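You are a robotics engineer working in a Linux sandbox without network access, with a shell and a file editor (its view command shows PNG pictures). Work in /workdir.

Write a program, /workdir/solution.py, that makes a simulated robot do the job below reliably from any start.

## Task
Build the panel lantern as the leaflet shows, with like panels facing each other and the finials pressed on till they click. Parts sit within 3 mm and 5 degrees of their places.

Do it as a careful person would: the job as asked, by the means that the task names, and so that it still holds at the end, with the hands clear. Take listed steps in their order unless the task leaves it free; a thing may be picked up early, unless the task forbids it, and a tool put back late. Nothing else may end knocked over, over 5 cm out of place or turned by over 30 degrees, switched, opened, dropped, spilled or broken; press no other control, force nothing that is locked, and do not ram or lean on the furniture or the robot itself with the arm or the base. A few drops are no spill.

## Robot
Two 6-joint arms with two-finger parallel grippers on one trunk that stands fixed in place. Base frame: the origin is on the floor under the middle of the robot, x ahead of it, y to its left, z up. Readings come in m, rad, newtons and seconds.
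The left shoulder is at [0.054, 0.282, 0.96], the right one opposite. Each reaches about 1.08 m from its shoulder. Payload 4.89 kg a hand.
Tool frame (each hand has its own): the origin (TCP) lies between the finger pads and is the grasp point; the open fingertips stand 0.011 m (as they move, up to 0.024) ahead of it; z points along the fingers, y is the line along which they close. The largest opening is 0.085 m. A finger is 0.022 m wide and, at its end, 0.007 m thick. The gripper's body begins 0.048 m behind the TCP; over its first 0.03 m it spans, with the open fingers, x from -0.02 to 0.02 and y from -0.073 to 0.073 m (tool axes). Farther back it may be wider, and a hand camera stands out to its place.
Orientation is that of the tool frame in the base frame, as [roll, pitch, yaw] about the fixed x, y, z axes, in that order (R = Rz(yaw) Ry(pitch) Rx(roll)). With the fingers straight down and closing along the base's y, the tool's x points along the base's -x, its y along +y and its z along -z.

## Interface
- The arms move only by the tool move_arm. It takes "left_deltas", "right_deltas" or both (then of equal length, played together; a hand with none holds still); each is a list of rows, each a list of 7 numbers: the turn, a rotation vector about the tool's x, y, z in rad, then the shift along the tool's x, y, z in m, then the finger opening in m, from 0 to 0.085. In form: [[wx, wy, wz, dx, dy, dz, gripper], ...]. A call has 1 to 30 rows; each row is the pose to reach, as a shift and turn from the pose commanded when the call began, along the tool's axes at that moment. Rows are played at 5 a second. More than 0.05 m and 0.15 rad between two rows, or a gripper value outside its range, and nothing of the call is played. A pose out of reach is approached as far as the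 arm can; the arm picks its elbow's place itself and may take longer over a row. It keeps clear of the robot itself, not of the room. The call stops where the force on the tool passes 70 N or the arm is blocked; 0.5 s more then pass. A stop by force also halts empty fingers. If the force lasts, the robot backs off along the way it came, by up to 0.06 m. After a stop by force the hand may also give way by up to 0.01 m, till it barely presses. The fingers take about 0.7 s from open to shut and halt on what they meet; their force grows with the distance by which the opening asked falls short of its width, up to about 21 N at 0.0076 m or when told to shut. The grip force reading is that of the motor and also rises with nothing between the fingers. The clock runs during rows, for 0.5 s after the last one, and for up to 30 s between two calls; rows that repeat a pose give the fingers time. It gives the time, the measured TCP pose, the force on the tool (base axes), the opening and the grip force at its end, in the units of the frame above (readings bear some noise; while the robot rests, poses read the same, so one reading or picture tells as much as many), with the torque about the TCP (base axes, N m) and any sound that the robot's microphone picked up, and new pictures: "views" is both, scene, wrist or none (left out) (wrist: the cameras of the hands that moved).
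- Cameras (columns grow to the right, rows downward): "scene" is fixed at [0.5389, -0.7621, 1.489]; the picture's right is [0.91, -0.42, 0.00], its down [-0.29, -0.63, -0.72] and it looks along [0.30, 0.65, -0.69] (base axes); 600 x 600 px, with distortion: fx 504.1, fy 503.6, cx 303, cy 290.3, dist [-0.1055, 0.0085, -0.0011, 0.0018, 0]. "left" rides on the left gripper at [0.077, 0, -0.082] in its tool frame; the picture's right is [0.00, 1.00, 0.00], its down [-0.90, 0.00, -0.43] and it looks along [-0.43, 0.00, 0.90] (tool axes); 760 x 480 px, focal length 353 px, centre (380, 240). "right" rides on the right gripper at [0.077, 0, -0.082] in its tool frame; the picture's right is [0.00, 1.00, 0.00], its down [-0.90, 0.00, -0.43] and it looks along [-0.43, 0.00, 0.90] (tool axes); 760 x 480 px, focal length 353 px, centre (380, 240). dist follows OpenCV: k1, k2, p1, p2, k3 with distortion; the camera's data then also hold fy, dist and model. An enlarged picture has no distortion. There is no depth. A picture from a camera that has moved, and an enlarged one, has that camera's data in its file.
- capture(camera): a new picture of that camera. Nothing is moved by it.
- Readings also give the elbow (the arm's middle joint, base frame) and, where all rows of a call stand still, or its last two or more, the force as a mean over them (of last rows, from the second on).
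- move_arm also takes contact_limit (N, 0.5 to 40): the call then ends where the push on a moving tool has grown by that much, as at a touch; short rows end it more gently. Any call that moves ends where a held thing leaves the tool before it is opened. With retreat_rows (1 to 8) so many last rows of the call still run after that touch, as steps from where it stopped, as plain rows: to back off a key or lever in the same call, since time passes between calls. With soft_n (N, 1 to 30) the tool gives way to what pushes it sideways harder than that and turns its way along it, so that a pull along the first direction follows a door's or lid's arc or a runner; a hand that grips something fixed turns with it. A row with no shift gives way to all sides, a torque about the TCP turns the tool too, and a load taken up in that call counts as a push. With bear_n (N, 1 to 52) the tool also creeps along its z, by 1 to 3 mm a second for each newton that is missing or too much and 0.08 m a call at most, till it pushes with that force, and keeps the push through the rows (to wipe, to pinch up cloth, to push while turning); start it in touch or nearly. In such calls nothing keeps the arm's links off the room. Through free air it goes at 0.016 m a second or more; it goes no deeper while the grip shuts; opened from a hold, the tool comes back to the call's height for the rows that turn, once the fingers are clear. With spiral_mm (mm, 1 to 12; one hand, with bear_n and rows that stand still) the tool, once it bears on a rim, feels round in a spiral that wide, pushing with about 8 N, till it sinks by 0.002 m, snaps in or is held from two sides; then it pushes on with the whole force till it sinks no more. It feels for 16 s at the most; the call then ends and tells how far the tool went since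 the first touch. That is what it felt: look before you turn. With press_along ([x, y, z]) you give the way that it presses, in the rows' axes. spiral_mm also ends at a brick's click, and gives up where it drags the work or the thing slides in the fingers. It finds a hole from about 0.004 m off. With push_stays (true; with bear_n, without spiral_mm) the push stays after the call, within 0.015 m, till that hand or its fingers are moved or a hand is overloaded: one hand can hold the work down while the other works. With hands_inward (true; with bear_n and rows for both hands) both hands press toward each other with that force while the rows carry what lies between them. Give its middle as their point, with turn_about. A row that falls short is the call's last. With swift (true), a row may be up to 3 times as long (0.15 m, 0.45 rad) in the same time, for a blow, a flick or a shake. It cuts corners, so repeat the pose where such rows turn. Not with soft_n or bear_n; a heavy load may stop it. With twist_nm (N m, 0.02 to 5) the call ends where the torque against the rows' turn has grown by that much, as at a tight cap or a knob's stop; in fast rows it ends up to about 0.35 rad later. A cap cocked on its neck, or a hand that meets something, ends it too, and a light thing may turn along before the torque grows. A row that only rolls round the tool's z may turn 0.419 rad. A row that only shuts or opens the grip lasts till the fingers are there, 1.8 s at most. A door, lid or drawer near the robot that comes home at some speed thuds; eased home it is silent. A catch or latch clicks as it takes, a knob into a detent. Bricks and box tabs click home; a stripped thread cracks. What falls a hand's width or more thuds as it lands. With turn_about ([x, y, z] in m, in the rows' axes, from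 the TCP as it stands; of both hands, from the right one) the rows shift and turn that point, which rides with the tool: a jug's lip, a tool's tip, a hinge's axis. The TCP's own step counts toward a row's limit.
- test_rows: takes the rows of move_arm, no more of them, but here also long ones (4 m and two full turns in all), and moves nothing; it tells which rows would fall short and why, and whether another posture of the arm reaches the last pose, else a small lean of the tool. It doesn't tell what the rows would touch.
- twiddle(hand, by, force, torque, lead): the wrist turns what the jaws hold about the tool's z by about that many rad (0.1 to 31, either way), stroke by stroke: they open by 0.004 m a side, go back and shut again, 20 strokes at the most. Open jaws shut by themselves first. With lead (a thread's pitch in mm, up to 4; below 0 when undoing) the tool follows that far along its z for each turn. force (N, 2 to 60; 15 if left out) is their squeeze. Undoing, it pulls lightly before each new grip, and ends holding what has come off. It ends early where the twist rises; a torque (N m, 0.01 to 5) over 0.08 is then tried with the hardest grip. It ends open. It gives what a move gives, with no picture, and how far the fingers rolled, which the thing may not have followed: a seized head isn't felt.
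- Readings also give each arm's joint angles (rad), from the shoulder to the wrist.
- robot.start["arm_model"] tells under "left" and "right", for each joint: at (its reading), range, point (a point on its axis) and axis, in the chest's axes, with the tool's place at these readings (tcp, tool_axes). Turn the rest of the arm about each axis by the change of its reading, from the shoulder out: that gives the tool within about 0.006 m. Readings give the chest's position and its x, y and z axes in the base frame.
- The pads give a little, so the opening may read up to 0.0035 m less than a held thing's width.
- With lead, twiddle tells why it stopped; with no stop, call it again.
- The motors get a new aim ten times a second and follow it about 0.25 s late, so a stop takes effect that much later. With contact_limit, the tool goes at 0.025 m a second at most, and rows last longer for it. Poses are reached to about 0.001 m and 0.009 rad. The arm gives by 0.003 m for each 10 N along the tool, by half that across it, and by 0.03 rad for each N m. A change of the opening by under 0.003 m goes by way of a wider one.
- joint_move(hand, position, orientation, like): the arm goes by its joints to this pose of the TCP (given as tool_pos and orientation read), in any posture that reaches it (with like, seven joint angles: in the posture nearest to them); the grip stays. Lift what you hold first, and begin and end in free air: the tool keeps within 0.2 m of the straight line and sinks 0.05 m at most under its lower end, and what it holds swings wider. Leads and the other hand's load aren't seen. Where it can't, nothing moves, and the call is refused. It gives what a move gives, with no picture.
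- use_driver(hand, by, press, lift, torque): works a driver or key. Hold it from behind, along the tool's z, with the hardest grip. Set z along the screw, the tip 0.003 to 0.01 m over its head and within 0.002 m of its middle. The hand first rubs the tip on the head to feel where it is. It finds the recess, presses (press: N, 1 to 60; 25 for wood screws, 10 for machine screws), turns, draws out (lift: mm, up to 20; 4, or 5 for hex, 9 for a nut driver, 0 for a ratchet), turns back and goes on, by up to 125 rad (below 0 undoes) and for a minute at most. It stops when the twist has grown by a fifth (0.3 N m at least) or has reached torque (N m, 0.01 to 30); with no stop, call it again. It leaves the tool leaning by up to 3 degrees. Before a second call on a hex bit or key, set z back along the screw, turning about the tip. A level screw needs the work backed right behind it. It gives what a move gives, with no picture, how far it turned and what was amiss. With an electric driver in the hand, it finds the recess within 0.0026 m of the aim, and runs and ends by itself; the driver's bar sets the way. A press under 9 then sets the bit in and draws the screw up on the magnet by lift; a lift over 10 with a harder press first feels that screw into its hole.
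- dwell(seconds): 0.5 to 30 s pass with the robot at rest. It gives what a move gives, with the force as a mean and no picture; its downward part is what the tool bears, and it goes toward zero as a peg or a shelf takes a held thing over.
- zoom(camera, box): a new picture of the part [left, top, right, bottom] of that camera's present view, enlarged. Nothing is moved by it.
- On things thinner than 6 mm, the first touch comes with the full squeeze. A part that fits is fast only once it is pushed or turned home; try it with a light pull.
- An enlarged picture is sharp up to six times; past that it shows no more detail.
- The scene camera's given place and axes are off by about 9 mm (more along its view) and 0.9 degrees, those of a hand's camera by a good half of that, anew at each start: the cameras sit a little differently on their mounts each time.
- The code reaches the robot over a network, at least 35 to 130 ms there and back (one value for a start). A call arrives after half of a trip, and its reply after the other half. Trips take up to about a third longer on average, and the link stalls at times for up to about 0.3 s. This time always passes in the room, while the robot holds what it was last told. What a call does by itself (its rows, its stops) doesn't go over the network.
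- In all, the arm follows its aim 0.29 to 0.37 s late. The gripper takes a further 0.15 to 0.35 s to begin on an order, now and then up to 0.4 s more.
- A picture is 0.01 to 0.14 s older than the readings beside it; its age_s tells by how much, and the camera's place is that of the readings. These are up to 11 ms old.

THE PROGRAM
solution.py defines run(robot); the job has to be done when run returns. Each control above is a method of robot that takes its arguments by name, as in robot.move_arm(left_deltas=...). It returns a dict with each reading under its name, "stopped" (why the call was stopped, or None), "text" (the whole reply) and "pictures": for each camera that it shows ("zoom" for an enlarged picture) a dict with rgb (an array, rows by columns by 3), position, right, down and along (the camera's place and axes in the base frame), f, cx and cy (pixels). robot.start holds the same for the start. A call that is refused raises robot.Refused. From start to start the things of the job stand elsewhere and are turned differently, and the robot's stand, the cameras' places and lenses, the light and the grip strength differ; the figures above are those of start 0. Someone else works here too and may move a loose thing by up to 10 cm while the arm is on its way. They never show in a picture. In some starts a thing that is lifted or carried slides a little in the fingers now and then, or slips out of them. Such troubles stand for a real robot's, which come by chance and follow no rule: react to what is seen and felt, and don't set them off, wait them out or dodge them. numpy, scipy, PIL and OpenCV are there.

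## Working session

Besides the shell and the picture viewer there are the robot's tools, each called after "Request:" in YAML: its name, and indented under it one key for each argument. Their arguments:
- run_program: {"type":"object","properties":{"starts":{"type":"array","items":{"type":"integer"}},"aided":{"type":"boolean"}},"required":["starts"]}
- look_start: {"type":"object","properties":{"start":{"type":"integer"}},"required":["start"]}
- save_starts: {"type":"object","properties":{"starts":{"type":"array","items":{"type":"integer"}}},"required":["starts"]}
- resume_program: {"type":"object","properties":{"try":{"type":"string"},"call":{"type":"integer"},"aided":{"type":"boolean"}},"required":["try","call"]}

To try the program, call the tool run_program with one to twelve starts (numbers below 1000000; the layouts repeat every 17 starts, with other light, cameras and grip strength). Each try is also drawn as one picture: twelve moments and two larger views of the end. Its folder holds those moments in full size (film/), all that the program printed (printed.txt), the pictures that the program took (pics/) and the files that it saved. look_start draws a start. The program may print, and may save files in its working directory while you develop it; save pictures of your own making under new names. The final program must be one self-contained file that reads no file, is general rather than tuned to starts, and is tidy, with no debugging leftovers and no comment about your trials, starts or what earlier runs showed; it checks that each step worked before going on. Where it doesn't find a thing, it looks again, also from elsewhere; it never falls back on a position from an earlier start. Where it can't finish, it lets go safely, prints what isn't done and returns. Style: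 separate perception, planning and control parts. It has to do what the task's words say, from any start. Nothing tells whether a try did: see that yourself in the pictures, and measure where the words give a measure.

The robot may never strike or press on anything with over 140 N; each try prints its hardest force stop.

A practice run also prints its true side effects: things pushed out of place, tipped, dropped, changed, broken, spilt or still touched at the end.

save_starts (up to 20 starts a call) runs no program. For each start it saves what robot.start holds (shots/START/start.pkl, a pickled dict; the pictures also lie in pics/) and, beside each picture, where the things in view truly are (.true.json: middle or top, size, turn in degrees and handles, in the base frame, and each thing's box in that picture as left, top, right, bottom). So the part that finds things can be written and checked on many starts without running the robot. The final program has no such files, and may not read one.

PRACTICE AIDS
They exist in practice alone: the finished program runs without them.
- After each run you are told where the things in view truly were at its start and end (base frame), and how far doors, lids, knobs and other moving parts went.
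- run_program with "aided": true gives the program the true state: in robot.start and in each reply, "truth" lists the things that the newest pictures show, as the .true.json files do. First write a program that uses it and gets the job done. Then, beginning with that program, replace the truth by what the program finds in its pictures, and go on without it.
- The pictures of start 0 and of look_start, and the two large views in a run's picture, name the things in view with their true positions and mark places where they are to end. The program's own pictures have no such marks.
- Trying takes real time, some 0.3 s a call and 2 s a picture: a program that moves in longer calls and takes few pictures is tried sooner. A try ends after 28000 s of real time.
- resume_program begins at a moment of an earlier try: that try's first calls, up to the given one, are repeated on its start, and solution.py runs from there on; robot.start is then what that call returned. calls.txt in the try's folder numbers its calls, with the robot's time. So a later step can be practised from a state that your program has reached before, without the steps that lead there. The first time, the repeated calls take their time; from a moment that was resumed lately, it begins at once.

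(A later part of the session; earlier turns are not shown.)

```bash
cd /workdir/work; wc -l src/*.py dev.py; cat src/a_geometry.py src/b_parts.py
```

```text
  156 src/a_geometry.py
  199 src/b_parts.py
   95 src/c1_robot.py
   47 src/c2_scene.py
  201 src/d1_views.py
  179 src/d2_survey.py
  248 src/e1_grasps.py
  103 src/e2_paths.py
  157 src/f1_arm.py
  174 src/f2_hands.py
  196 src/g_job.py
   74 dev.py
 1829 total
"""Builds the panel lantern: candle, chimney, posts, panels, crown, diffuser and finials.

The hand cameras are calibrated on the lantern's base and all parts are found by fitting their
edges to pictures. Each part is fetched with a planned grasp, measured in the hand just above its
place, felt into it with a light force and checked after the hand has let go.

Lengths are in metres, angles in degrees unless named otherwise, poses are 4 x 4 matrices.
"""
import contextlib
import itertools
from dataclasses import dataclass, field, replace

import cv2
import numpy as np
from scipy import ndimage
from scipy.optimize import least_squares
from scipy.spatial.transform import Rotation

# ======================================================================================
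# Geometry: poses and oriented boxes
# ======================================================================================

EX, EY, UP = np.eye(3)


def unit(v):
    return v / np.maximum(np.linalg.norm(v, axis=-1, keepdims=True), 1e-12)


def frame(origin=(0, 0, 0), axes=np.eye(3)):
    pose = np.tile(np.eye(4), (*np.shape(axes)[:-2], 1, 1))
    pose[..., :3, :3], pose[..., :3, 3] = axes, origin
    return pose


def shift(x=0.0, y=0.0, z=0.0):
    return frame((x, y, z))


def turn(axis, degrees):
    return frame(axes=Rotation.from_rotvec(np.radians(degrees) * axis).as_matrix())


def apply(pose, points):
    return np.asarray(points) @ pose[:3, :3].T + pose[:3, 3]


def moved(poses, by):
    """The poses displaced by vectors given in the robot's base frame."""
    poses = np.array(poses)
    poses[..., :3, 3] += by
    return poses


def displacement(step):
    """The pose for a 6-vector of shift and rotation vector (rad)."""
    return frame(step[..., :3], Rotation.from_rotvec(step[..., 3:]).as_matrix())


def difference(a, b):
    """The 6-vector that leads from pose a to pose b, in a's axes."""
    step = np.linalg.solve(a, b)
    return np.concatenate([step[..., :3, 3], Rotation.from_matrix(step[..., :3, :3]).as_rotvec()], -1)


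def between(a, b, step, turn_step=0.1):
    """Poses on the straight way from a (left out) to b, at most a step (m) and a turn step (rad) apart."""
    way = difference(a, b)
    count = int(max(np.linalg.norm(way[:3]) / step, np.linalg.norm(way[3:]) / turn_step) + 0.999) or 1
    return list(a @ displacement(np.outer(np.arange(1, count + 1) / count, way)))


def angle_between(a, b):
    return np.degrees(np.arccos(np.clip(np.sum(unit(a) * unit(b), axis=-1), -1, 1)))


def ramp(value, low, high):
    return np.clip((value - low) / (high - low), 0, 1)


def box(centre, size, axes=np.eye(3)):
    """A set of one box. A box is five rows: its three axes, its centre and its half sizes."""
    return np.vstack([axes.T, centre, np.multiply(size, 0.5)])[None]


def block(xs, ys, zs):
    spans = np.array([xs, ys, zs], float)
    return box(spans.mean(1), np.ptp(spans, axis=1))


def drum(radius, low, high):
    """An octagonal prism about the z axis, as four boxes."""
    size = (2 * radius * np.cos(np.pi / 8), 2 * radius * np.sin(np.pi / 8), high - low)
    return join(*(box((0, 0, (low + high) / 2), size, turn(UP, 45 * k)[:3, :3]) for k in range(4)))


def beams(start, end, side, width, depth):
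    """Boxes between pairs of points; `side` is the direction in which they are `width` wide."""
    along = unit(end - start)
    half = np.stack(np.broadcast_arrays(np.linalg.norm(end - start, axis=-1), width, depth), -1) / 2
    return np.stack(np.broadcast_arrays(along, side, np.cross(along, side), (start + end) / 2, half), -2)


def join(*sets):
    return np.concatenate([np.zeros((0, 5, 3)), *sets])


def grown(boxes, margin):
    return boxes + np.array([0, 0, 0, 0, margin])[:, None]


def carried(boxes, poses):
    """The boxes as seen from outside the frames (one pose or a stack of them) that hold them."""
    out = np.broadcast_to(boxes, poses.shape[:-2] + boxes.shape).copy()
    out[..., :4, :] = boxes[:, :4] @ poses[..., None, :3, :3].swapaxes(-1, -2)
    out[..., 3, :] += poses[..., None, :3, 3]
    return out


def corners(boxes):
    signs = np.array(list(itertools.product((-1, 1), repeat=3)))
    return (boxes[:, None, 3] + (signs * boxes[:, None, 4]) @ boxes[:, :3]).reshape(-1, 3)


def clearance(moving, fixed, cap=0.03):
    """For each of a stack of box sets, a lower bound (up to cap) of its distance from the fixed boxes."""
    flat = moving.reshape(len(moving) * moving.shape[1], 5, 3)
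    span, fixed_span = (np.einsum('ni,nij->nj', b[:, 4], abs(b[:, :3])) for b in (flat, fixed))
    near = np.ones((len(flat), len(fixed)), bool)
    for k in range(3):
        near &= abs(flat[:, None, 3, k] - fixed[:, 3, k]) < span[:, None, k] + fixed_span[:, k] + cap
    first, second = np.nonzero(near)
    result = np.full(len(moving), cap)
    for at in range(0, len(first), 20000):
        a, b = flat[first[at:at + 20000]], fixed[second[at:at + 20000]]
        crossed = unit(np.cross(a[:, :3, None], b[:, None, :3]).reshape(-1, 9, 3) + 1e-7 * UP)
        axes = np.concatenate([a[:, :3], b[:, :3], crossed], 1)
        gap = abs(axes @ (a[:, 3] - b[:, 3])[..., None])
        for c in (a, b):
            gap -= abs(axes @ c[:, :3].swapaxes(1, 2)) @ c[:, 4, :, None]
        np.minimum.at(result, first[at:at + 20000] // moving.shape[1], gap.max(axis=(1, 2)))
    return result


def hidden(eye, points, boxes, short=0.0015):
    """Whether a box lies on the way from the eye to each point, which is left `short` out."""
    rays = points - eye
    length = np.linalg.norm(rays, axis=1)
    origin = np.einsum('nij,nj->ni', boxes[:, :3], eye - boxes[:, 3])[..., None]
    speed = boxes[:, :3] @ (rays / length[:, None]).T
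    speed[abs(speed) < 1e-9] = 1e-9
    middle, half = -origin / speed, boxes[:, 4, :, None] / abs(speed)
    enter, leave = (middle - half).max(1), (middle + half).min(1)
    return ((enter > 0) & (enter + 0.0005 < leave) & (enter < length - short)).any(0)


# ======================================================================================
# The kit: shapes of the parts and the plan of the board
# ======================================================================================

WOOD, WHITE, GOLD, BLUE, RED = range(5)


class Shape:
    """A part's solid (boxes) and its edges. Its frame is in the middle of its underside, z up."""

    def __init__(self, name, hue, symmetry, spacing=0.003):
        self.name, self.hue, self.spacing = name, hue, spacing
        self.turns = np.array([turn(UP, 360 * k / symmetry) for k in range(symmetry)])
        self.boxes = join()
        self.creases = np.zeros((0, 14))  # point, tangent, two face normals, sharp, hue
        self.flanks = np.zeros((0, 5))  # radius, height, radial and axial normal, hue

    @property
    def height(self):
        return corners(self.boxes)[:, 2].max()

    def solid(self, *boxes):
        self.boxes = join(self.boxes, *boxes)
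        return self

    def edge(self, points, tangents, normals_a, normals_b, hue, sharp=True):
        columns = np.broadcast_arrays(points, tangents, normals_a, normals_b)
        self.creases = np.vstack([self.creases, np.hstack([*columns, np.tile([sharp, hue], (len(points), 1))])])
        return self

    def line(self, a, b, normal_a, normal_b, hue=WOOD, spacing=None):
        a, b = np.array(a), np.array(b)
        count = max(2, round(np.linalg.norm(b - a) / (spacing or self.spacing)))
        return self.edge(a + np.outer((np.arange(count) + 0.75) / (count + 0.5), b - a), unit(b - a),
                         normal_a, normal_b, hue)

    def rim(self, half, height, facing, hue=WOOD, centre=(0, 0), hole=False, spacing=None):
        """The four edges of a level rectangle whose face looks up (facing 1) or down (-1)."""
        middle, half = np.array([*centre, height]), np.r_[half * np.ones(2), 0]
        for out, along in ((EX, EY), (-EX, EY), (EY, EX), (-EY, EX)):
            self.line(middle + (out - along) * half, middle + (out + along) * half, facing * UP,
                      -out if hole else out, hue, spacing)
        return self

    def slab(self, half, low, high, hue=WOOD, underside=True):
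        hx, hy = half * np.ones(2)
        self.solid(block((-hx, hx), (-hy, hy), (low, high))).rim(half, high, 1, hue)
        if underside:
            self.rim(half, low, -1, hue)
        for sx, sy in itertools.product((-1, 1), repeat=2):
            if high - low > 0.008:
                self.line((sx * hx, sy * hy, low), (sx * hx, sy * hy, high), sx * EX, sy * EY, hue)
        return self

    def circle(self, radius, height, below, above, hue, sharp=True, centre=(0, 0)):
        """A round edge between two faces, whose normals are given as (radial, axial)."""
        angles = np.linspace(0, 2 * np.pi, max(12, round(2 * np.pi * radius / min(self.spacing, 0.004))), False)
        out = np.c_[np.cos(angles), np.sin(angles), 0 * angles]
        return self.edge(radius * out + [*centre, height], np.cross(UP, out), below[0] * out + below[1] * UP,
                         above[0] * out + above[1] * UP, hue, sharp)

    def lathe(self, profile, hue):
        """A turned surface from (radius, height) points that run upward."""
        profile = np.array(profile)
        steps = np.diff(profile, axis=0)
        normals = unit(steps[:, ::-1] * [1, -1])
        for start, step, normal in zip(profile, steps, normals):
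            count = max(1, round(np.linalg.norm(step) / self.spacing))
            if abs(normal[0]) > 0.2:
                points = start + np.outer((np.arange(count) + 0.5) / count, step)
                self.flanks = np.vstack([self.flanks, np.c_[points, np.tile([*normal, hue], (count, 1))]])
        for (radius, height), below, above in zip(profile[1:], normals, normals[1:]):
            self.circle(radius, height, below, above, hue, sharp=below @ above < 0.5)
        return self

    def outline(self, eye):
        """The edge points that face the eye, each with the normal of its plane of sight (outward at
        the silhouette), its hue and whether it is on the silhouette."""
        points, tangents, a, b = (self.creases[:, k:k + 3] for k in (0, 3, 6, 9))
        sight = unit(eye - points)
        shows_a, shows_b = np.sum(a * sight, 1) > 0, np.sum(b * sight, 1) > 0
        outer = shows_a != shows_b
        normals = np.cross(tangents, sight)
        keep = (outer | (shows_a & (self.creases[:, 12] > 0))) & (np.linalg.norm(normals, axis=1) > 0.2)
        normals = unit(normals) * np.sign(np.sum(normals * (a + b), 1) + 1e-12)[:, None]
        found = [np.c_[points, normals, self.creases[:, 13], outer][keep]]
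        radius, height, radial, axial, hue = self.flanks.T
        cosine = (radial * radius - axial * (eye[2] - height)) / (radial * np.hypot(*eye[:2]) + 1e-9)
        for side in (-1, 1):
            angle = np.arctan2(eye[1], eye[0]) + side * np.arccos(np.clip(cosine, -1, 1))
            c, s = np.cos(angle), np.sin(angle)
            found.append(np.c_[radius * c, radius * s, height, radial * c, radial * s, axial, hue,
                               np.ones_like(c)][abs(cosine) < 0.9])
        found = np.vstack(found)
        return found[:, :3], found[:, 3:6], found[:, 6].astype(int), found[:, 7] > 0


PITCH = 0.058  # from the lantern's axis to the posts, in x and in y
QUADRANTS = ((1, -1), (1, 1), (-1, -1), (-1, 1))
TENON, SHOULDER, POST_HEIGHT = 0.020, 0.140, 0.162  # heights on a post
PANEL_WIDTH, PANEL_HEIGHT, PANEL_THICKNESS = 0.105, 0.119, 0.0024
RING_HEIGHT, CROWN_HEIGHT, PLUG_HEIGHT = 0.008, 0.010, 0.008


def base_shape():
    """The base has its frame on its top face."""
    shape = Shape('base', WOOD, 4, 0.006).rim(0.075, 0, 1)
    shape.solid(block((-0.075, 0.075), (-0.075, 0.075), (-0.026, 0)), drum(0.0225, 0, RING_HEIGHT))
    for quadrant in QUADRANTS:
        shape.rim(0.0066, 0, 1, centre=np.multiply(quadrant, PITCH), hole=True, spacing=0.003)
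    return shape


def crown_shape():
    shape = Shape('crown', WOOD, 4, 0.006).rim(0.075, CROWN_HEIGHT, 1).rim(0.075, 0, -1)
    shape.rim(0.0422, CROWN_HEIGHT, 1, hole=True)
    for quarter, quadrant in zip(shape.turns, QUADRANTS):
        shape.solid(carried(block((-0.075, 0.075), (0.042, 0.075), (0, CROWN_HEIGHT)), quarter))
        shape.circle(0.005, CROWN_HEIGHT, (-1, 0), (0, 1), WOOD, centre=np.multiply(quadrant, PITCH))
    return shape


def post_shape():
    shape = Shape('post', WOOD, 4, 0.005).slab(0.006, 0, TENON).slab(0.009, TENON, SHOULDER)
    for quarter, side in itertools.product(shape.turns, (-1, 1)):
        ends = apply(quarter, [(0.009, side * 0.0018, TENON), (0.009, side * 0.0018, SHOULDER)])
        shape.line(*ends, quarter[:3, 0], quarter[:3, 0], spacing=0.008)
    shape.spacing = 0.002
    shape.lathe([(0.004, SHOULDER), (0.004, 0.158), (0.00275, POST_HEIGHT), (0, POST_HEIGHT)], WOOD)
    return shape.solid(drum(0.004, SHOULDER, POST_HEIGHT))


def panel_shape(name, hue):
    return Shape(name, hue, 2, 0.005).slab(np.array([PANEL_WIDTH, PANEL_THICKNESS]) / 2, 0, PANEL_HEIGHT, hue)


def candle_shape():
    """The candle's side takes the colour of what it stands on, so only its top counts as white."""
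    shape = Shape('candle', WHITE, 24).lathe([(0, 0), (0.019, 0), (0.019, 0.0216)], WOOD)
    shape.circle(0.019, 0.0216, (1, 0), (0, 1), WHITE)
    shape.spacing = 0.002
    shape.lathe([(0.003, 0.0245), (0.0049, 0.0294), (0.0008, 0.0425)], GOLD)
    return shape.solid(drum(0.019, 0, 0.0216), box((0, 0, 0.0323), (0.005, 0.005, 0.0214)))


def chimney_shape():
    shape = Shape('chimney', WHITE, 24, 0.004).lathe([(0, 0), (0.0254, 0), (0.0254, 0.0748), (0, 0.0748)], WHITE)
    shape.circle(0.023, 0.0748, (-1, 0), (0, 1), WOOD).circle(0.023, 0, (0, -1), (-1, 0), WOOD)
    shape.turns = np.concatenate([shape.turns, shape.turns @ shift(z=0.0748) @ turn(EX, 180)])
    return shape.solid(drum(0.0254, 0, 0.0748))


def diffuser_shape():
    shape = Shape('diffuser', WHITE, 4, 0.004).slab(0.046, PLUG_HEIGHT, 0.0097, WHITE)
    shape.spacing = 0.002
    shape.lathe([(0.006, 0.016), (0.0089, 0.016), (0.0089, 0.027), (0, 0.027)], GOLD)
    return shape.solid(block((-0.041, 0.041), (-0.041, 0.041), (0, PLUG_HEIGHT)), drum(0.0089, 0.016, 0.027))


def finial_shape():
    dome = [(0.01 * np.cos(a), 0.0148 + 0.01 * np.sin(a)) for a in np.linspace(0, np.pi / 2, 7)]
    shape = Shape('finial', GOLD, 24, 0.002).lathe([(0, 0), (0.01, 0), *dome], GOLD)
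    return shape.solid(drum(0.01, 0, 0.018), box((0, 0, 0.0214), (0.005, 0.005, 0.0068)))


def leaflet_shape():
    """The leaflet leans back from its lower edge, whose middle is its origin."""
    slope = turn(EY, 36)
    shape = Shape('leaflet', WHITE, 1, 0.008)
    face, top = -slope[:3, 0], 0.3 * slope[:3, 2]
    shape.line(-0.21 * EY, 0.21 * EY, face, -unit(face + slope[:3, 2]), WHITE)
    for side in (-EY, EY):
        shape.line(0.21 * side, 0.21 * side + top, face, unit(0.1 * side - face), WHITE)
    return shape.solid(carried(block((0, 0.004), (-0.21, 0.21), (0, 0.33)), slope),
                       block((0.06, 0.2), (-0.21, 0.21), (0, 0.08)))


BASE, CROWN, POST, LEAFLET = base_shape(), crown_shape(), post_shape(), leaflet_shape()
CANDLE, CHIMNEY, DIFFUSER, FINIAL = candle_shape(), chimney_shape(), diffuser_shape(), finial_shape()
BLUE_PANEL, RED_PANEL = panel_shape('blue panel', BLUE), panel_shape('red panel', RED)

# The board, in a frame on the middle of the base's top face.
TABLE_LEVEL, BOARD_LEVEL = -0.038, -0.026
TABLE_X, TABLE_Y = (-0.26, 0.28), (-0.62, 0.58)
BOARD_X, BOARD_Y = (-0.195, 0.095), (-0.41, 0.41)
RACK_X = [-0.1495 + 0.065 * k for k in range(4)]
CROWN_REST = shift(-0.005, -0.2, -0.014)
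POST_RESTS = [shift(x, 0.3, -0.024) for x in RACK_X]
PANEL_RESTS = [shift(x, 0.19, BOARD_LEVEL) @ turn(UP, 90) for x in RACK_X]
GROUND = join(block((-1, 1), (-1.5, 1.5), (-0.2, TABLE_LEVEL)), block(BOARD_X, BOARD_Y, (TABLE_LEVEL, BOARD_LEVEL)))
HOLDERS = join(
    block((-0.085, 0.085), (-0.02, 0.02), (BOARD_LEVEL, -0.016)),
    block((-0.02, 0.02), (-0.085, 0.085), (BOARD_LEVEL, -0.016)),
    block((-0.17, 0.066), (0.284, 0.316), (BOARD_LEVEL, -0.004)),
    *(block((x - 0.008, x + 0.008), (0.145, 0.235), (BOARD_LEVEL, -0.01)) for x in RACK_X),
    *(block((-0.09, 0.08), (y - 0.005, y + 0.005), (BOARD_LEVEL, -0.012)) for y in (-0.236, -0.164)),
    *(box((-0.1505, y, -0.022), (0.006, 0.006, 0.008)) for y in (-0.28, -0.22, -0.16, -0.1)))
```

```bash
cd /workdir/work; cat src/c1_robot.py src/c2_scene.py src/d1_views.py
```

```text
# ======================================================================================
# The robot's build: kinematics and bulk of an arm (the right one mirrors the left one)
# ======================================================================================

SIDES = {'left': 1, 'right': -1}
SHOULDER_POINT = np.array([0.06, 0.42, 0.96])
UPPER_ARM, FOREARM, WRIST_OFFSET, WRIST_LINK, HAND_LENGTH = 0.425, 0.392, 0.134, 0.1, 0.242
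JOINT_LOW = np.array([-2.9, -1.6, -0.1, -1.08, 0.2, -2.9])
JOINT_HIGH = np.array([2.9, 1.9, 2.6, 4.7, 2.9, 2.9])
WIDE_OPEN, FINGER_WIDTH = 0.085, 0.022
FINGERS_DOWN = frame(axes=np.diag([-1.0, 1.0, -1.0]))
CAMERA_MOUNT = frame((0.077, 0, -0.082), np.array([[0, 1, 0], [-0.9025, 0, -0.4307], [-0.4307, 0, 0.9025]]).T)


def arm_plane(heading):
    out = np.stack([np.cos(heading), np.sin(heading), 0 * heading], -1)
    return out, np.cross(UP, out)


def joints_for(side, poses):
    """Joint angles (rad) for tool poses, and the length of reach left over (below 0: out of reach)."""
    mirror = np.array([1, SIDES[side], 1])
    x, z, tcp = (poses[..., :3, k] * mirror for k in (0, 2, 3))
    wrist = tcp - HAND_LENGTH * z - SHOULDER_POINT
    distance = np.maximum(np.hypot(wrist[..., 0], wrist[..., 1]), WRIST_OFFSET)
    heading = np.arctan2(wrist[..., 1], wrist[..., 0]) + np.arcsin(WRIST_OFFSET / distance)
    out, across = arm_plane(heading)
    link = unit(np.cross(z, across))
    joint = wrist - WRIST_LINK * link
    ahead, height = np.sum(joint * out, -1), joint[..., 2]
    stretch = np.hypot(ahead, height)
    elbow = np.arccos(np.clip((stretch ** 2 - UPPER_ARM ** 2 - FOREARM ** 2) / (2 * UPPER_ARM * FOREARM), -1, 1))
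    lift = np.arctan2(ahead, height) - np.arctan2(FOREARM * np.sin(elbow), UPPER_ARM + FOREARM * np.cos(elbow))
    joints = np.stack([-heading, lift, elbow, lift + elbow - np.arctan2(-link[..., 2], np.sum(link * out, -1)),
                       np.arccos(np.clip(-np.sum(z * across, -1), -1, 1)),
                       np.arctan2(np.sum(np.cross(link, x) * z, -1), -np.sum(link * x, -1))], -1)
    within = np.minimum(joints - JOINT_LOW, JOINT_HIGH - joints).min(-1)
    return joints, np.minimum(UPPER_ARM + FOREARM - stretch, 0.3 * within)


def posture(side, joints):
    """The tool poses for a stack of joint angles, and boxes round the forearm and the wrist."""
    q = joints.T[..., None]
    mirror = np.array([1, SIDES[side], 1])
    out, across = arm_plane(-joints[:, 0])
    elbow = SHOULDER_POINT + UPPER_ARM * (np.sin(q[1]) * out + np.cos(q[1]) * UP)
    joint = elbow + FOREARM * (np.sin(q[1] + q[2]) * out + np.cos(q[1] + q[2]) * UP)
    link = np.cos(q[1] + q[2] - q[3]) * out - np.sin(q[1] + q[2] - q[3]) * UP
    bend = joint - WRIST_OFFSET * across
    wrist = bend + WRIST_LINK * link
    z = -across * np.cos(q[4]) - np.cross(link, across) * np.sin(q[4])
    x = np.cross(z, link) * np.sin(q[5]) - link * np.cos(q[5])
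    poses = np.tile(np.eye(4), (len(joints), 1, 1))
    poses[:, :3] = np.stack([x * mirror, np.cross(z * mirror, x * mirror), z * mirror,
                             (wrist + HAND_LENGTH * z) * mirror], -1)
    links = np.stack([beams(elbow, joint, across, 0.1, 0.1),
                      beams(joint + 0.06 * across, bend, link, 0.085, 0.085),
                      beams(bend - 0.06 * link, wrist, across, 0.08, 0.08),
                      beams(wrist - 0.06 * z, wrist + 0.07 * z, link, 0.08, 0.08)], 1)
    links[:, :, :4] *= mirror
    return poses, links


def fingertips(opening):
    """How far the fingertips stand ahead of the tool's origin."""
    return 0.024 - 0.013 * (opening / WIDE_OPEN) ** 2


def finger_boxes(opening):
    """The outer halves of the fingers, in the tool's frame."""
    tip, face, across = fingertips(opening), opening / 2, (-FINGER_WIDTH / 2, FINGER_WIDTH / 2)
    return join(*(block(across, (s * face, s * (face + thickness)), (tip - back, tip - front))
                  for s in (-1, 1) for thickness, front, back in ((0.007, 0, 0.037), (0.013, 0.007, 0.045))))


def hand_boxes(opening):
    """The rest of the gripper, and its camera."""
    tip, face = fingertips(opening), opening / 2
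    boxes = [drum(0.039, -0.18, -0.085), block((-0.02, 0.02), (-0.04, 0.04), (-0.09, -0.051)),
             block((0.068, 0.102), (-0.02, 0.02), (-0.112, -0.078)),
             block((0.03, 0.08), (-0.01, 0.01), (-0.118, -0.094)),
             block((-0.058, -0.03), (-0.02, 0.02), (-0.118, -0.08))]
    for s in (-1, 1):
        root, knuckle = np.array([0, s * (face + 0.012), tip - 0.042]), np.array([0, s * (0.056 + 0.2 * face), -0.068])
        boxes += [beams(root, knuckle, EX, 0.028, 0.02)[None],
                  beams(root, np.array([0, s * 0.014, -0.07]), EX, 0.038, 0.012)[None],
                  block((-0.014, 0.014), (s * 0.03, knuckle[1] + s * 0.008), (-0.09, -0.06))]
    return join(*boxes)


def arm_boxes(side, poses, rigid):
    """The arm's bulk at a stack of tool poses; `rigid` are the boxes that ride with the tool."""
    return np.concatenate([posture(side, joints_for(side, poses)[0])[1], carried(rigid, poses)], 1)


# ======================================================================================
# The scene: what is known to stand where
# ======================================================================================

@dataclass(eq=False)
class Part:
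    shape: Shape
    pose: np.ndarray

    @property
    def boxes(self):
        return carried(self.shape.boxes, self.pose)

    @property
    def middle(self):
        return apply(self.pose, UP * self.shape.height / 2)

    @property
    def points(self):
        """The corners of a box round the part, and its middle."""
        own = corners(self.shape.boxes)
        return np.vstack([apply(self.pose, corners(block(*zip(own.min(0), own.max(0))))), self.middle])


class Scene:
    def __init__(self, site):
        self.site = site
        self.base = Part(BASE, site)
        self.parts = [self.base]
        self.built = {}  # (shape, number of its place) -> part
        self.unexplored = join()  # space to keep out of while it is not known what is in it

    def loose(self, shape):
        return [part for part in self.parts if part.shape is shape and part not in self.built.values()]

    def things(self, *without):
        return join(carried(HOLDERS, self.site), *(part.boxes for part in self.parts if part not in without))

    def obstacles(self, *without):
        return join(carried(GROUND, self.site), self.unexplored, self.things(*without))

    def floor(self, x, y):
        """The points on the board or the table at these places of the board's plan."""
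        on_board = (x > BOARD_X[0]) & (x < BOARD_X[1]) & (abs(y) < BOARD_Y[1])
        return apply(self.site, np.stack([x, y, np.where(on_board, BOARD_LEVEL, TABLE_LEVEL)], -1))


# ======================================================================================
# Perception: pictures, and fitting a shape's edges to them
# ======================================================================================

TABLE_COLOUR, BOARD_COLOUR = np.array([165.0, 103.0, 88.0]), np.array([204.0, 200.0, 159.0])
GAMMA = 2.2


class Camera:
    """What is learnt about a hand's camera: its colour balance, the error of its mount, and the
    offset that takes its arm's readings into the frame that both arms share."""

    def __init__(self):
        self.gain, self.error, self.offset = np.ones(3), np.eye(4), np.eye(4)

    def balance(self, rgb):
        """Scales the colours so that the red table top, and then the pale board, look as they are."""
        pixels = rgb[::3, ::3].reshape(-1, 3).astype(float)
        table = (pixels[:, 0] > 1.25 * pixels[:, 1:].max(1)) & (pixels[:, 0] > 0.4 * np.median(pixels))
        if table.sum() > 300:
            self.gain = TABLE_COLOUR / np.median(pixels[table], axis=0)
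        greener, bluer, bright = tints(pixels * self.gain)
        board = (abs(greener) < 0.12) & (abs(bluer + 0.23) < 0.11) & (bright > 150)
        if board.sum() > 300:
            self.gain = BOARD_COLOUR / np.median(pixels[board], axis=0)


class View:
    """A picture, with the boxes of the robot that may have been in front of things."""

    def __init__(self, picture, camera, robot_boxes):
        self.rgb, self.camera, self.robot_boxes = np.ascontiguousarray(picture['rgb'], np.uint8), camera, robot_boxes
        axes = np.column_stack([picture[name] for name in ('right', 'down', 'along')])
        self.given_pose = frame(picture['position'], Rotation.from_matrix(axes).as_matrix())
        self.focal, self.centre = picture['f'], np.array([picture['cx'], picture['cy']]) - 0.5

    @property
    def pose(self):
        return self.camera.offset @ self.given_pose @ self.camera.error

    @property
    def eye(self):
        return self.pose[:3, 3]

    def project(self, points, border=2):
        """Pixels, depths and whether the points are in the picture."""
        local = apply(np.linalg.inv(self.pose), points)
        pixels = self.centre + self.focal * local[..., :2] / np.maximum(local[..., 2:], 1e-3)
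        inside = ((pixels > border) & (pixels < np.array(self.rgb.shape[1::-1]) - 1 - border)).all(-1)
        return pixels, local[..., 2], inside & (local[..., 2] > 0.02)

    def light(self, pixels):
        """Balanced linear light at a 2-d array of pixels. Blurred edges keep their place in it."""
        table = (np.arange(256)[:, None, None] * self.camera.gain) ** GAMMA
        return cv2.remap(cv2.LUT(self.rgb, table.astype(np.float32)), pixels.astype(np.float32), None,
                         cv2.INTER_LINEAR, borderMode=cv2.BORDER_REPLICATE)

    def colours(self, pixels):
        return self.light(pixels) ** (1 / GAMMA)

    def uncovered(self, points, boxes):
        """The points' pixels, and whether these are in the picture and show none of the boxes."""
        mask = np.zeros(self.rgb.shape[:2], np.uint8)
        ends = corners(join(boxes, self.robot_boxes)).reshape(-1, 8, 1, 3)
        ahead = self.project(ends)[1][..., None] - 0.01
        cuts = np.clip(ahead / (ahead - ahead.swapaxes(1, 2) + 1e-12), 0, 1)
        outlines, depths, _ = self.project((ends + cuts * (ends.swapaxes(1, 2) - ends)).reshape(-1, 64, 3))
        for outline, in_front in zip(outlines, depths > 0.009):
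            if in_front.any():
                cv2.fillConvexPoly(mask, cv2.convexHull(outline[in_front].astype(np.int32)), 1)
        pixels, _, inside = self.project(points)
        mask = cv2.remap(cv2.dilate(mask, np.ones((5, 5))), pixels.astype(np.float32), None, cv2.INTER_NEAREST)
        return pixels, inside & (mask == 0)


def tints(colours):
    """Log ratios of green to red and of blue to green, and the brightness."""
    red, green, blue = np.moveaxis(colours + 4, -1, 0)
    return np.log(green / red), np.log(blue / green), colours.max(-1)


def likeness(colours, hue):
    """How well colours match the material, from 0 to 1."""
    greener, bluer, bright = tints(colours)
    if hue == WHITE:
        return ramp(bluer, -0.19, -0.11) * ramp(abs(greener - 0.04), 0.2, 0.12) * ramp(bright, 60, 100)
    if hue == GOLD:
        return ramp(bluer, -0.5, -0.8) * ramp(greener, -0.55, -0.4)
    if hue == BLUE:
        return ramp(greener, 0.2, 0.5)
    if hue == RED:
        return ramp(greener, -0.3, -0.6) * ramp(bluer, 0.05, 0.25)
    return ramp(abs(greener + 0.03), 0.16, 0.09) * ramp(abs(bluer + 0.28), 0.18, 0.11)


@dataclass
class Trace:
    """Edge points of a shape in pictures, each with the picture's edges across it."""
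    slopes: np.ndarray  # pixels across the edge for each unit of the six pose parameters
    offsets: np.ndarray  # where the picture's edges lie, in pixels
    strengths: np.ndarray  # how well each of them suits, from 0 to 1
    blur: np.ndarray  # pixels within which a well fitted edge lies
    outer: np.ndarray

    def support(self, steps, widths):
        """The support of each edge point by each of its picture edges, after steps of the pose."""
        miss = (steps @ self.slopes.T)[..., None] - self.offsets
        return self.strengths * np.exp(-0.5 * (miss / widths[:, None]) ** 2)


def trace(shape, pose, view, obstacles, pivot, sigma, share, peaks=6):
    """Looks across the shape's visible edges, as far as this share of the pose's uncertainty asks for."""
    points, normals, hues, outer = shape.outline(apply(np.linalg.inv(pose), view.eye))
    points, normals = apply(pose, points), normals @ pose[:3, :3].T
    pixels, depths, inside = view.project(points, 4)
    blockers = join(obstacles, view.robot_boxes, carried(shape.boxes, pose))
    seen = np.flatnonzero(inside)
    seen = seen[~hidden(view.eye, points[seen], blockers)]
    if len(seen) < 5:
        return None
    points, normals, hues, outer, pixels, depths = (a[seen] for a in (points, normals, hues, outer, pixels, depths))
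    flat = normals @ view.pose[:3, :2]
    across, scale = unit(flat), view.focal / depths
    rate = normals * (scale / np.linalg.norm(flat, axis=1))[:, None]
    slopes = np.c_[rate @ pivot[:3, :3], np.cross(points - pivot[:3, 3], rate) @ pivot[:3, :3]] * sigma

    reach = 3 * share * np.linalg.norm(slopes, axis=1) + 3
    half = int(min(reach.max(), 90)) + 4
    scan = np.arange(-half, half + 1)
    line = pixels[:, None] + scan[:, None] * across[:, None]
    along = (across[:, ::-1] * [1, -1] * np.clip(0.0004 * scale, 0.5, 1.5)[:, None])[:, None]
    light = view.light(np.vstack([line + k * along for k in range(-2, 3)])).reshape(5, *line.shape[:2], 3).mean(0)
    colours = light ** (1 / GAMMA)
    gradient = np.linalg.norm(ndimage.gaussian_filter1d(light, 0.9, axis=1, order=1), axis=2)
    before, here, after = gradient[:, 3:-5], gradient[:, 4:-4], gradient[:, 5:-3]
    offsets = scan[4:-4] + 0.5 * (after - before) / np.maximum(2 * here - before - after, 1e-9)
    contrast = here / (GAMMA * (colours[:, 4:-4].mean(2) + 20) ** GAMMA)
    strengths = ramp(contrast, 0.008, 0.03) * (0.3 + 0.7 * contrast / (contrast + 0.05))
    strengths *= (here > before) & (here >= after) & (abs(scan[4:-4]) < reach[:, None])
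    for hue in set(hues) - {WOOD}:
        match = likeness(colours, hue)
        inner, beyond = np.maximum(match[:, :-8], match[:, 2:-6]), np.minimum(match[:, 8:], match[:, 6:-2])
        suits = np.where(outer[:, None], (0.2 + 0.8 * inner) * (1 - 0.6 * beyond), 0.15 + 0.35 * inner)
        strengths *= np.where(hues[:, None] == hue, suits, 1)
    best = np.argsort(-strengths, axis=1)[:, :peaks]
    return Trace(slopes, np.clip(np.take_along_axis(offsets, best, 1), -half, half),
                 np.take_along_axis(strengths, best, 1), np.hypot(0.6, 0.0002 * scale), outer)


def align(edges, so_far, share, rng):
    """The step of the pose, in units of its uncertainty, that lays the edges best on the pictures."""
    spread = share * np.linalg.norm(edges.slopes, axis=1)
    steps = np.zeros((1, 6))
    if np.median(spread / edges.blur) > 1:
        trials = np.vstack([steps, share * rng.normal(size=(2500, 6)) * rng.uniform(0.5, 1.5, (2500, 1))])
        some = rng.permutation(len(spread))[:250]
        grid = np.linspace(-4, 4, 81) * spread[some, None]
        miss = (grid[..., None] - edges.offsets[some, None]) / np.hypot(0.3 * spread, edges.blur)[some, None, None]
        table = (edges.strengths[some, None] * np.exp(-0.5 * miss ** 2)).max(2)
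        cells = np.clip(np.rint(trials @ edges.slopes[some].T * (10 / (spread[some] + 1e-9)) + 40), 0, 80)
        votes = table[np.arange(len(some)), cells.astype(int)].mean(1) - 0.004 * np.sum((trials + so_far) ** 2, 1)
        steps = np.vstack([steps, trials[np.argsort(-votes)[:15]]])
    for narrowing in (0.3, 0.3, 0.22, 0.16, 0.11, 0.08, 0.05, 0.03, 0, 0):
        widths = np.hypot(narrowing * spread, edges.blur)
        weights = edges.support(steps, widths)
        weights = weights / (weights.sum(2, keepdims=True) + 0.2) / (4 * widths[:, None] ** 2)
        information = (edges.slopes.T * weights.sum(2)[:, None]) @ edges.slopes
        pull = (weights * edges.offsets).sum(2) @ edges.slopes - so_far
        steps = np.linalg.solve(information + np.eye(6), pull[..., None])[..., 0]
    votes = edges.support(steps, 1.3 * edges.blur).max(2).mean(1) - 0.004 * np.sum((steps + so_far) ** 2, 1)
    return steps[np.argmax(votes)], information[np.argmax(votes)]


@dataclass
class Fit:
    pose: np.ndarray
    score: float = 0.0  # share of the silhouette that the pictures bear out
    count: int = 0  # edge points in view
    information: np.ndarray = field(default_factory=lambda: np.zeros((6, 6)))  # in the pivot's axes


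def fit(shape, guess, views, obstacles, metres, degrees, pivot=None):
    """Fits a shape to the views. The guess is uncertain by so many metres along, and degrees about,
    the axes of the pivot (the guess itself unless given)."""
    pivot = guess if pivot is None else pivot
    sigma = np.r_[np.multiply(metres, np.ones(3)), np.radians(degrees) * np.ones(3)]
    rng = np.random.default_rng(0)
    pose, so_far = guess, np.zeros(6)
    for share in (1, 0.3, 0.05):
        traces = [vars(t).values() for view in views if (t := trace(shape, pose, view, obstacles, pivot, sigma, share))]
        if not traces:
            return Fit(guess)
        edges = Trace(*map(np.concatenate, zip(*traces)))
        step, information = align(edges, so_far, share, rng)
        pose = pivot @ displacement(step * sigma) @ np.linalg.solve(pivot, pose)
        pivot, so_far = moved(pivot, pivot[:3, :3] @ (step * sigma)[:3]), so_far + step
    support = edges.support(step, 1.6 * edges.blur).max(1)
    score = np.average(support, weights=np.where(edges.outer, 1, 0.2))
    return Fit(pose, score, len(support), information / np.outer(sigma, sigma))
```

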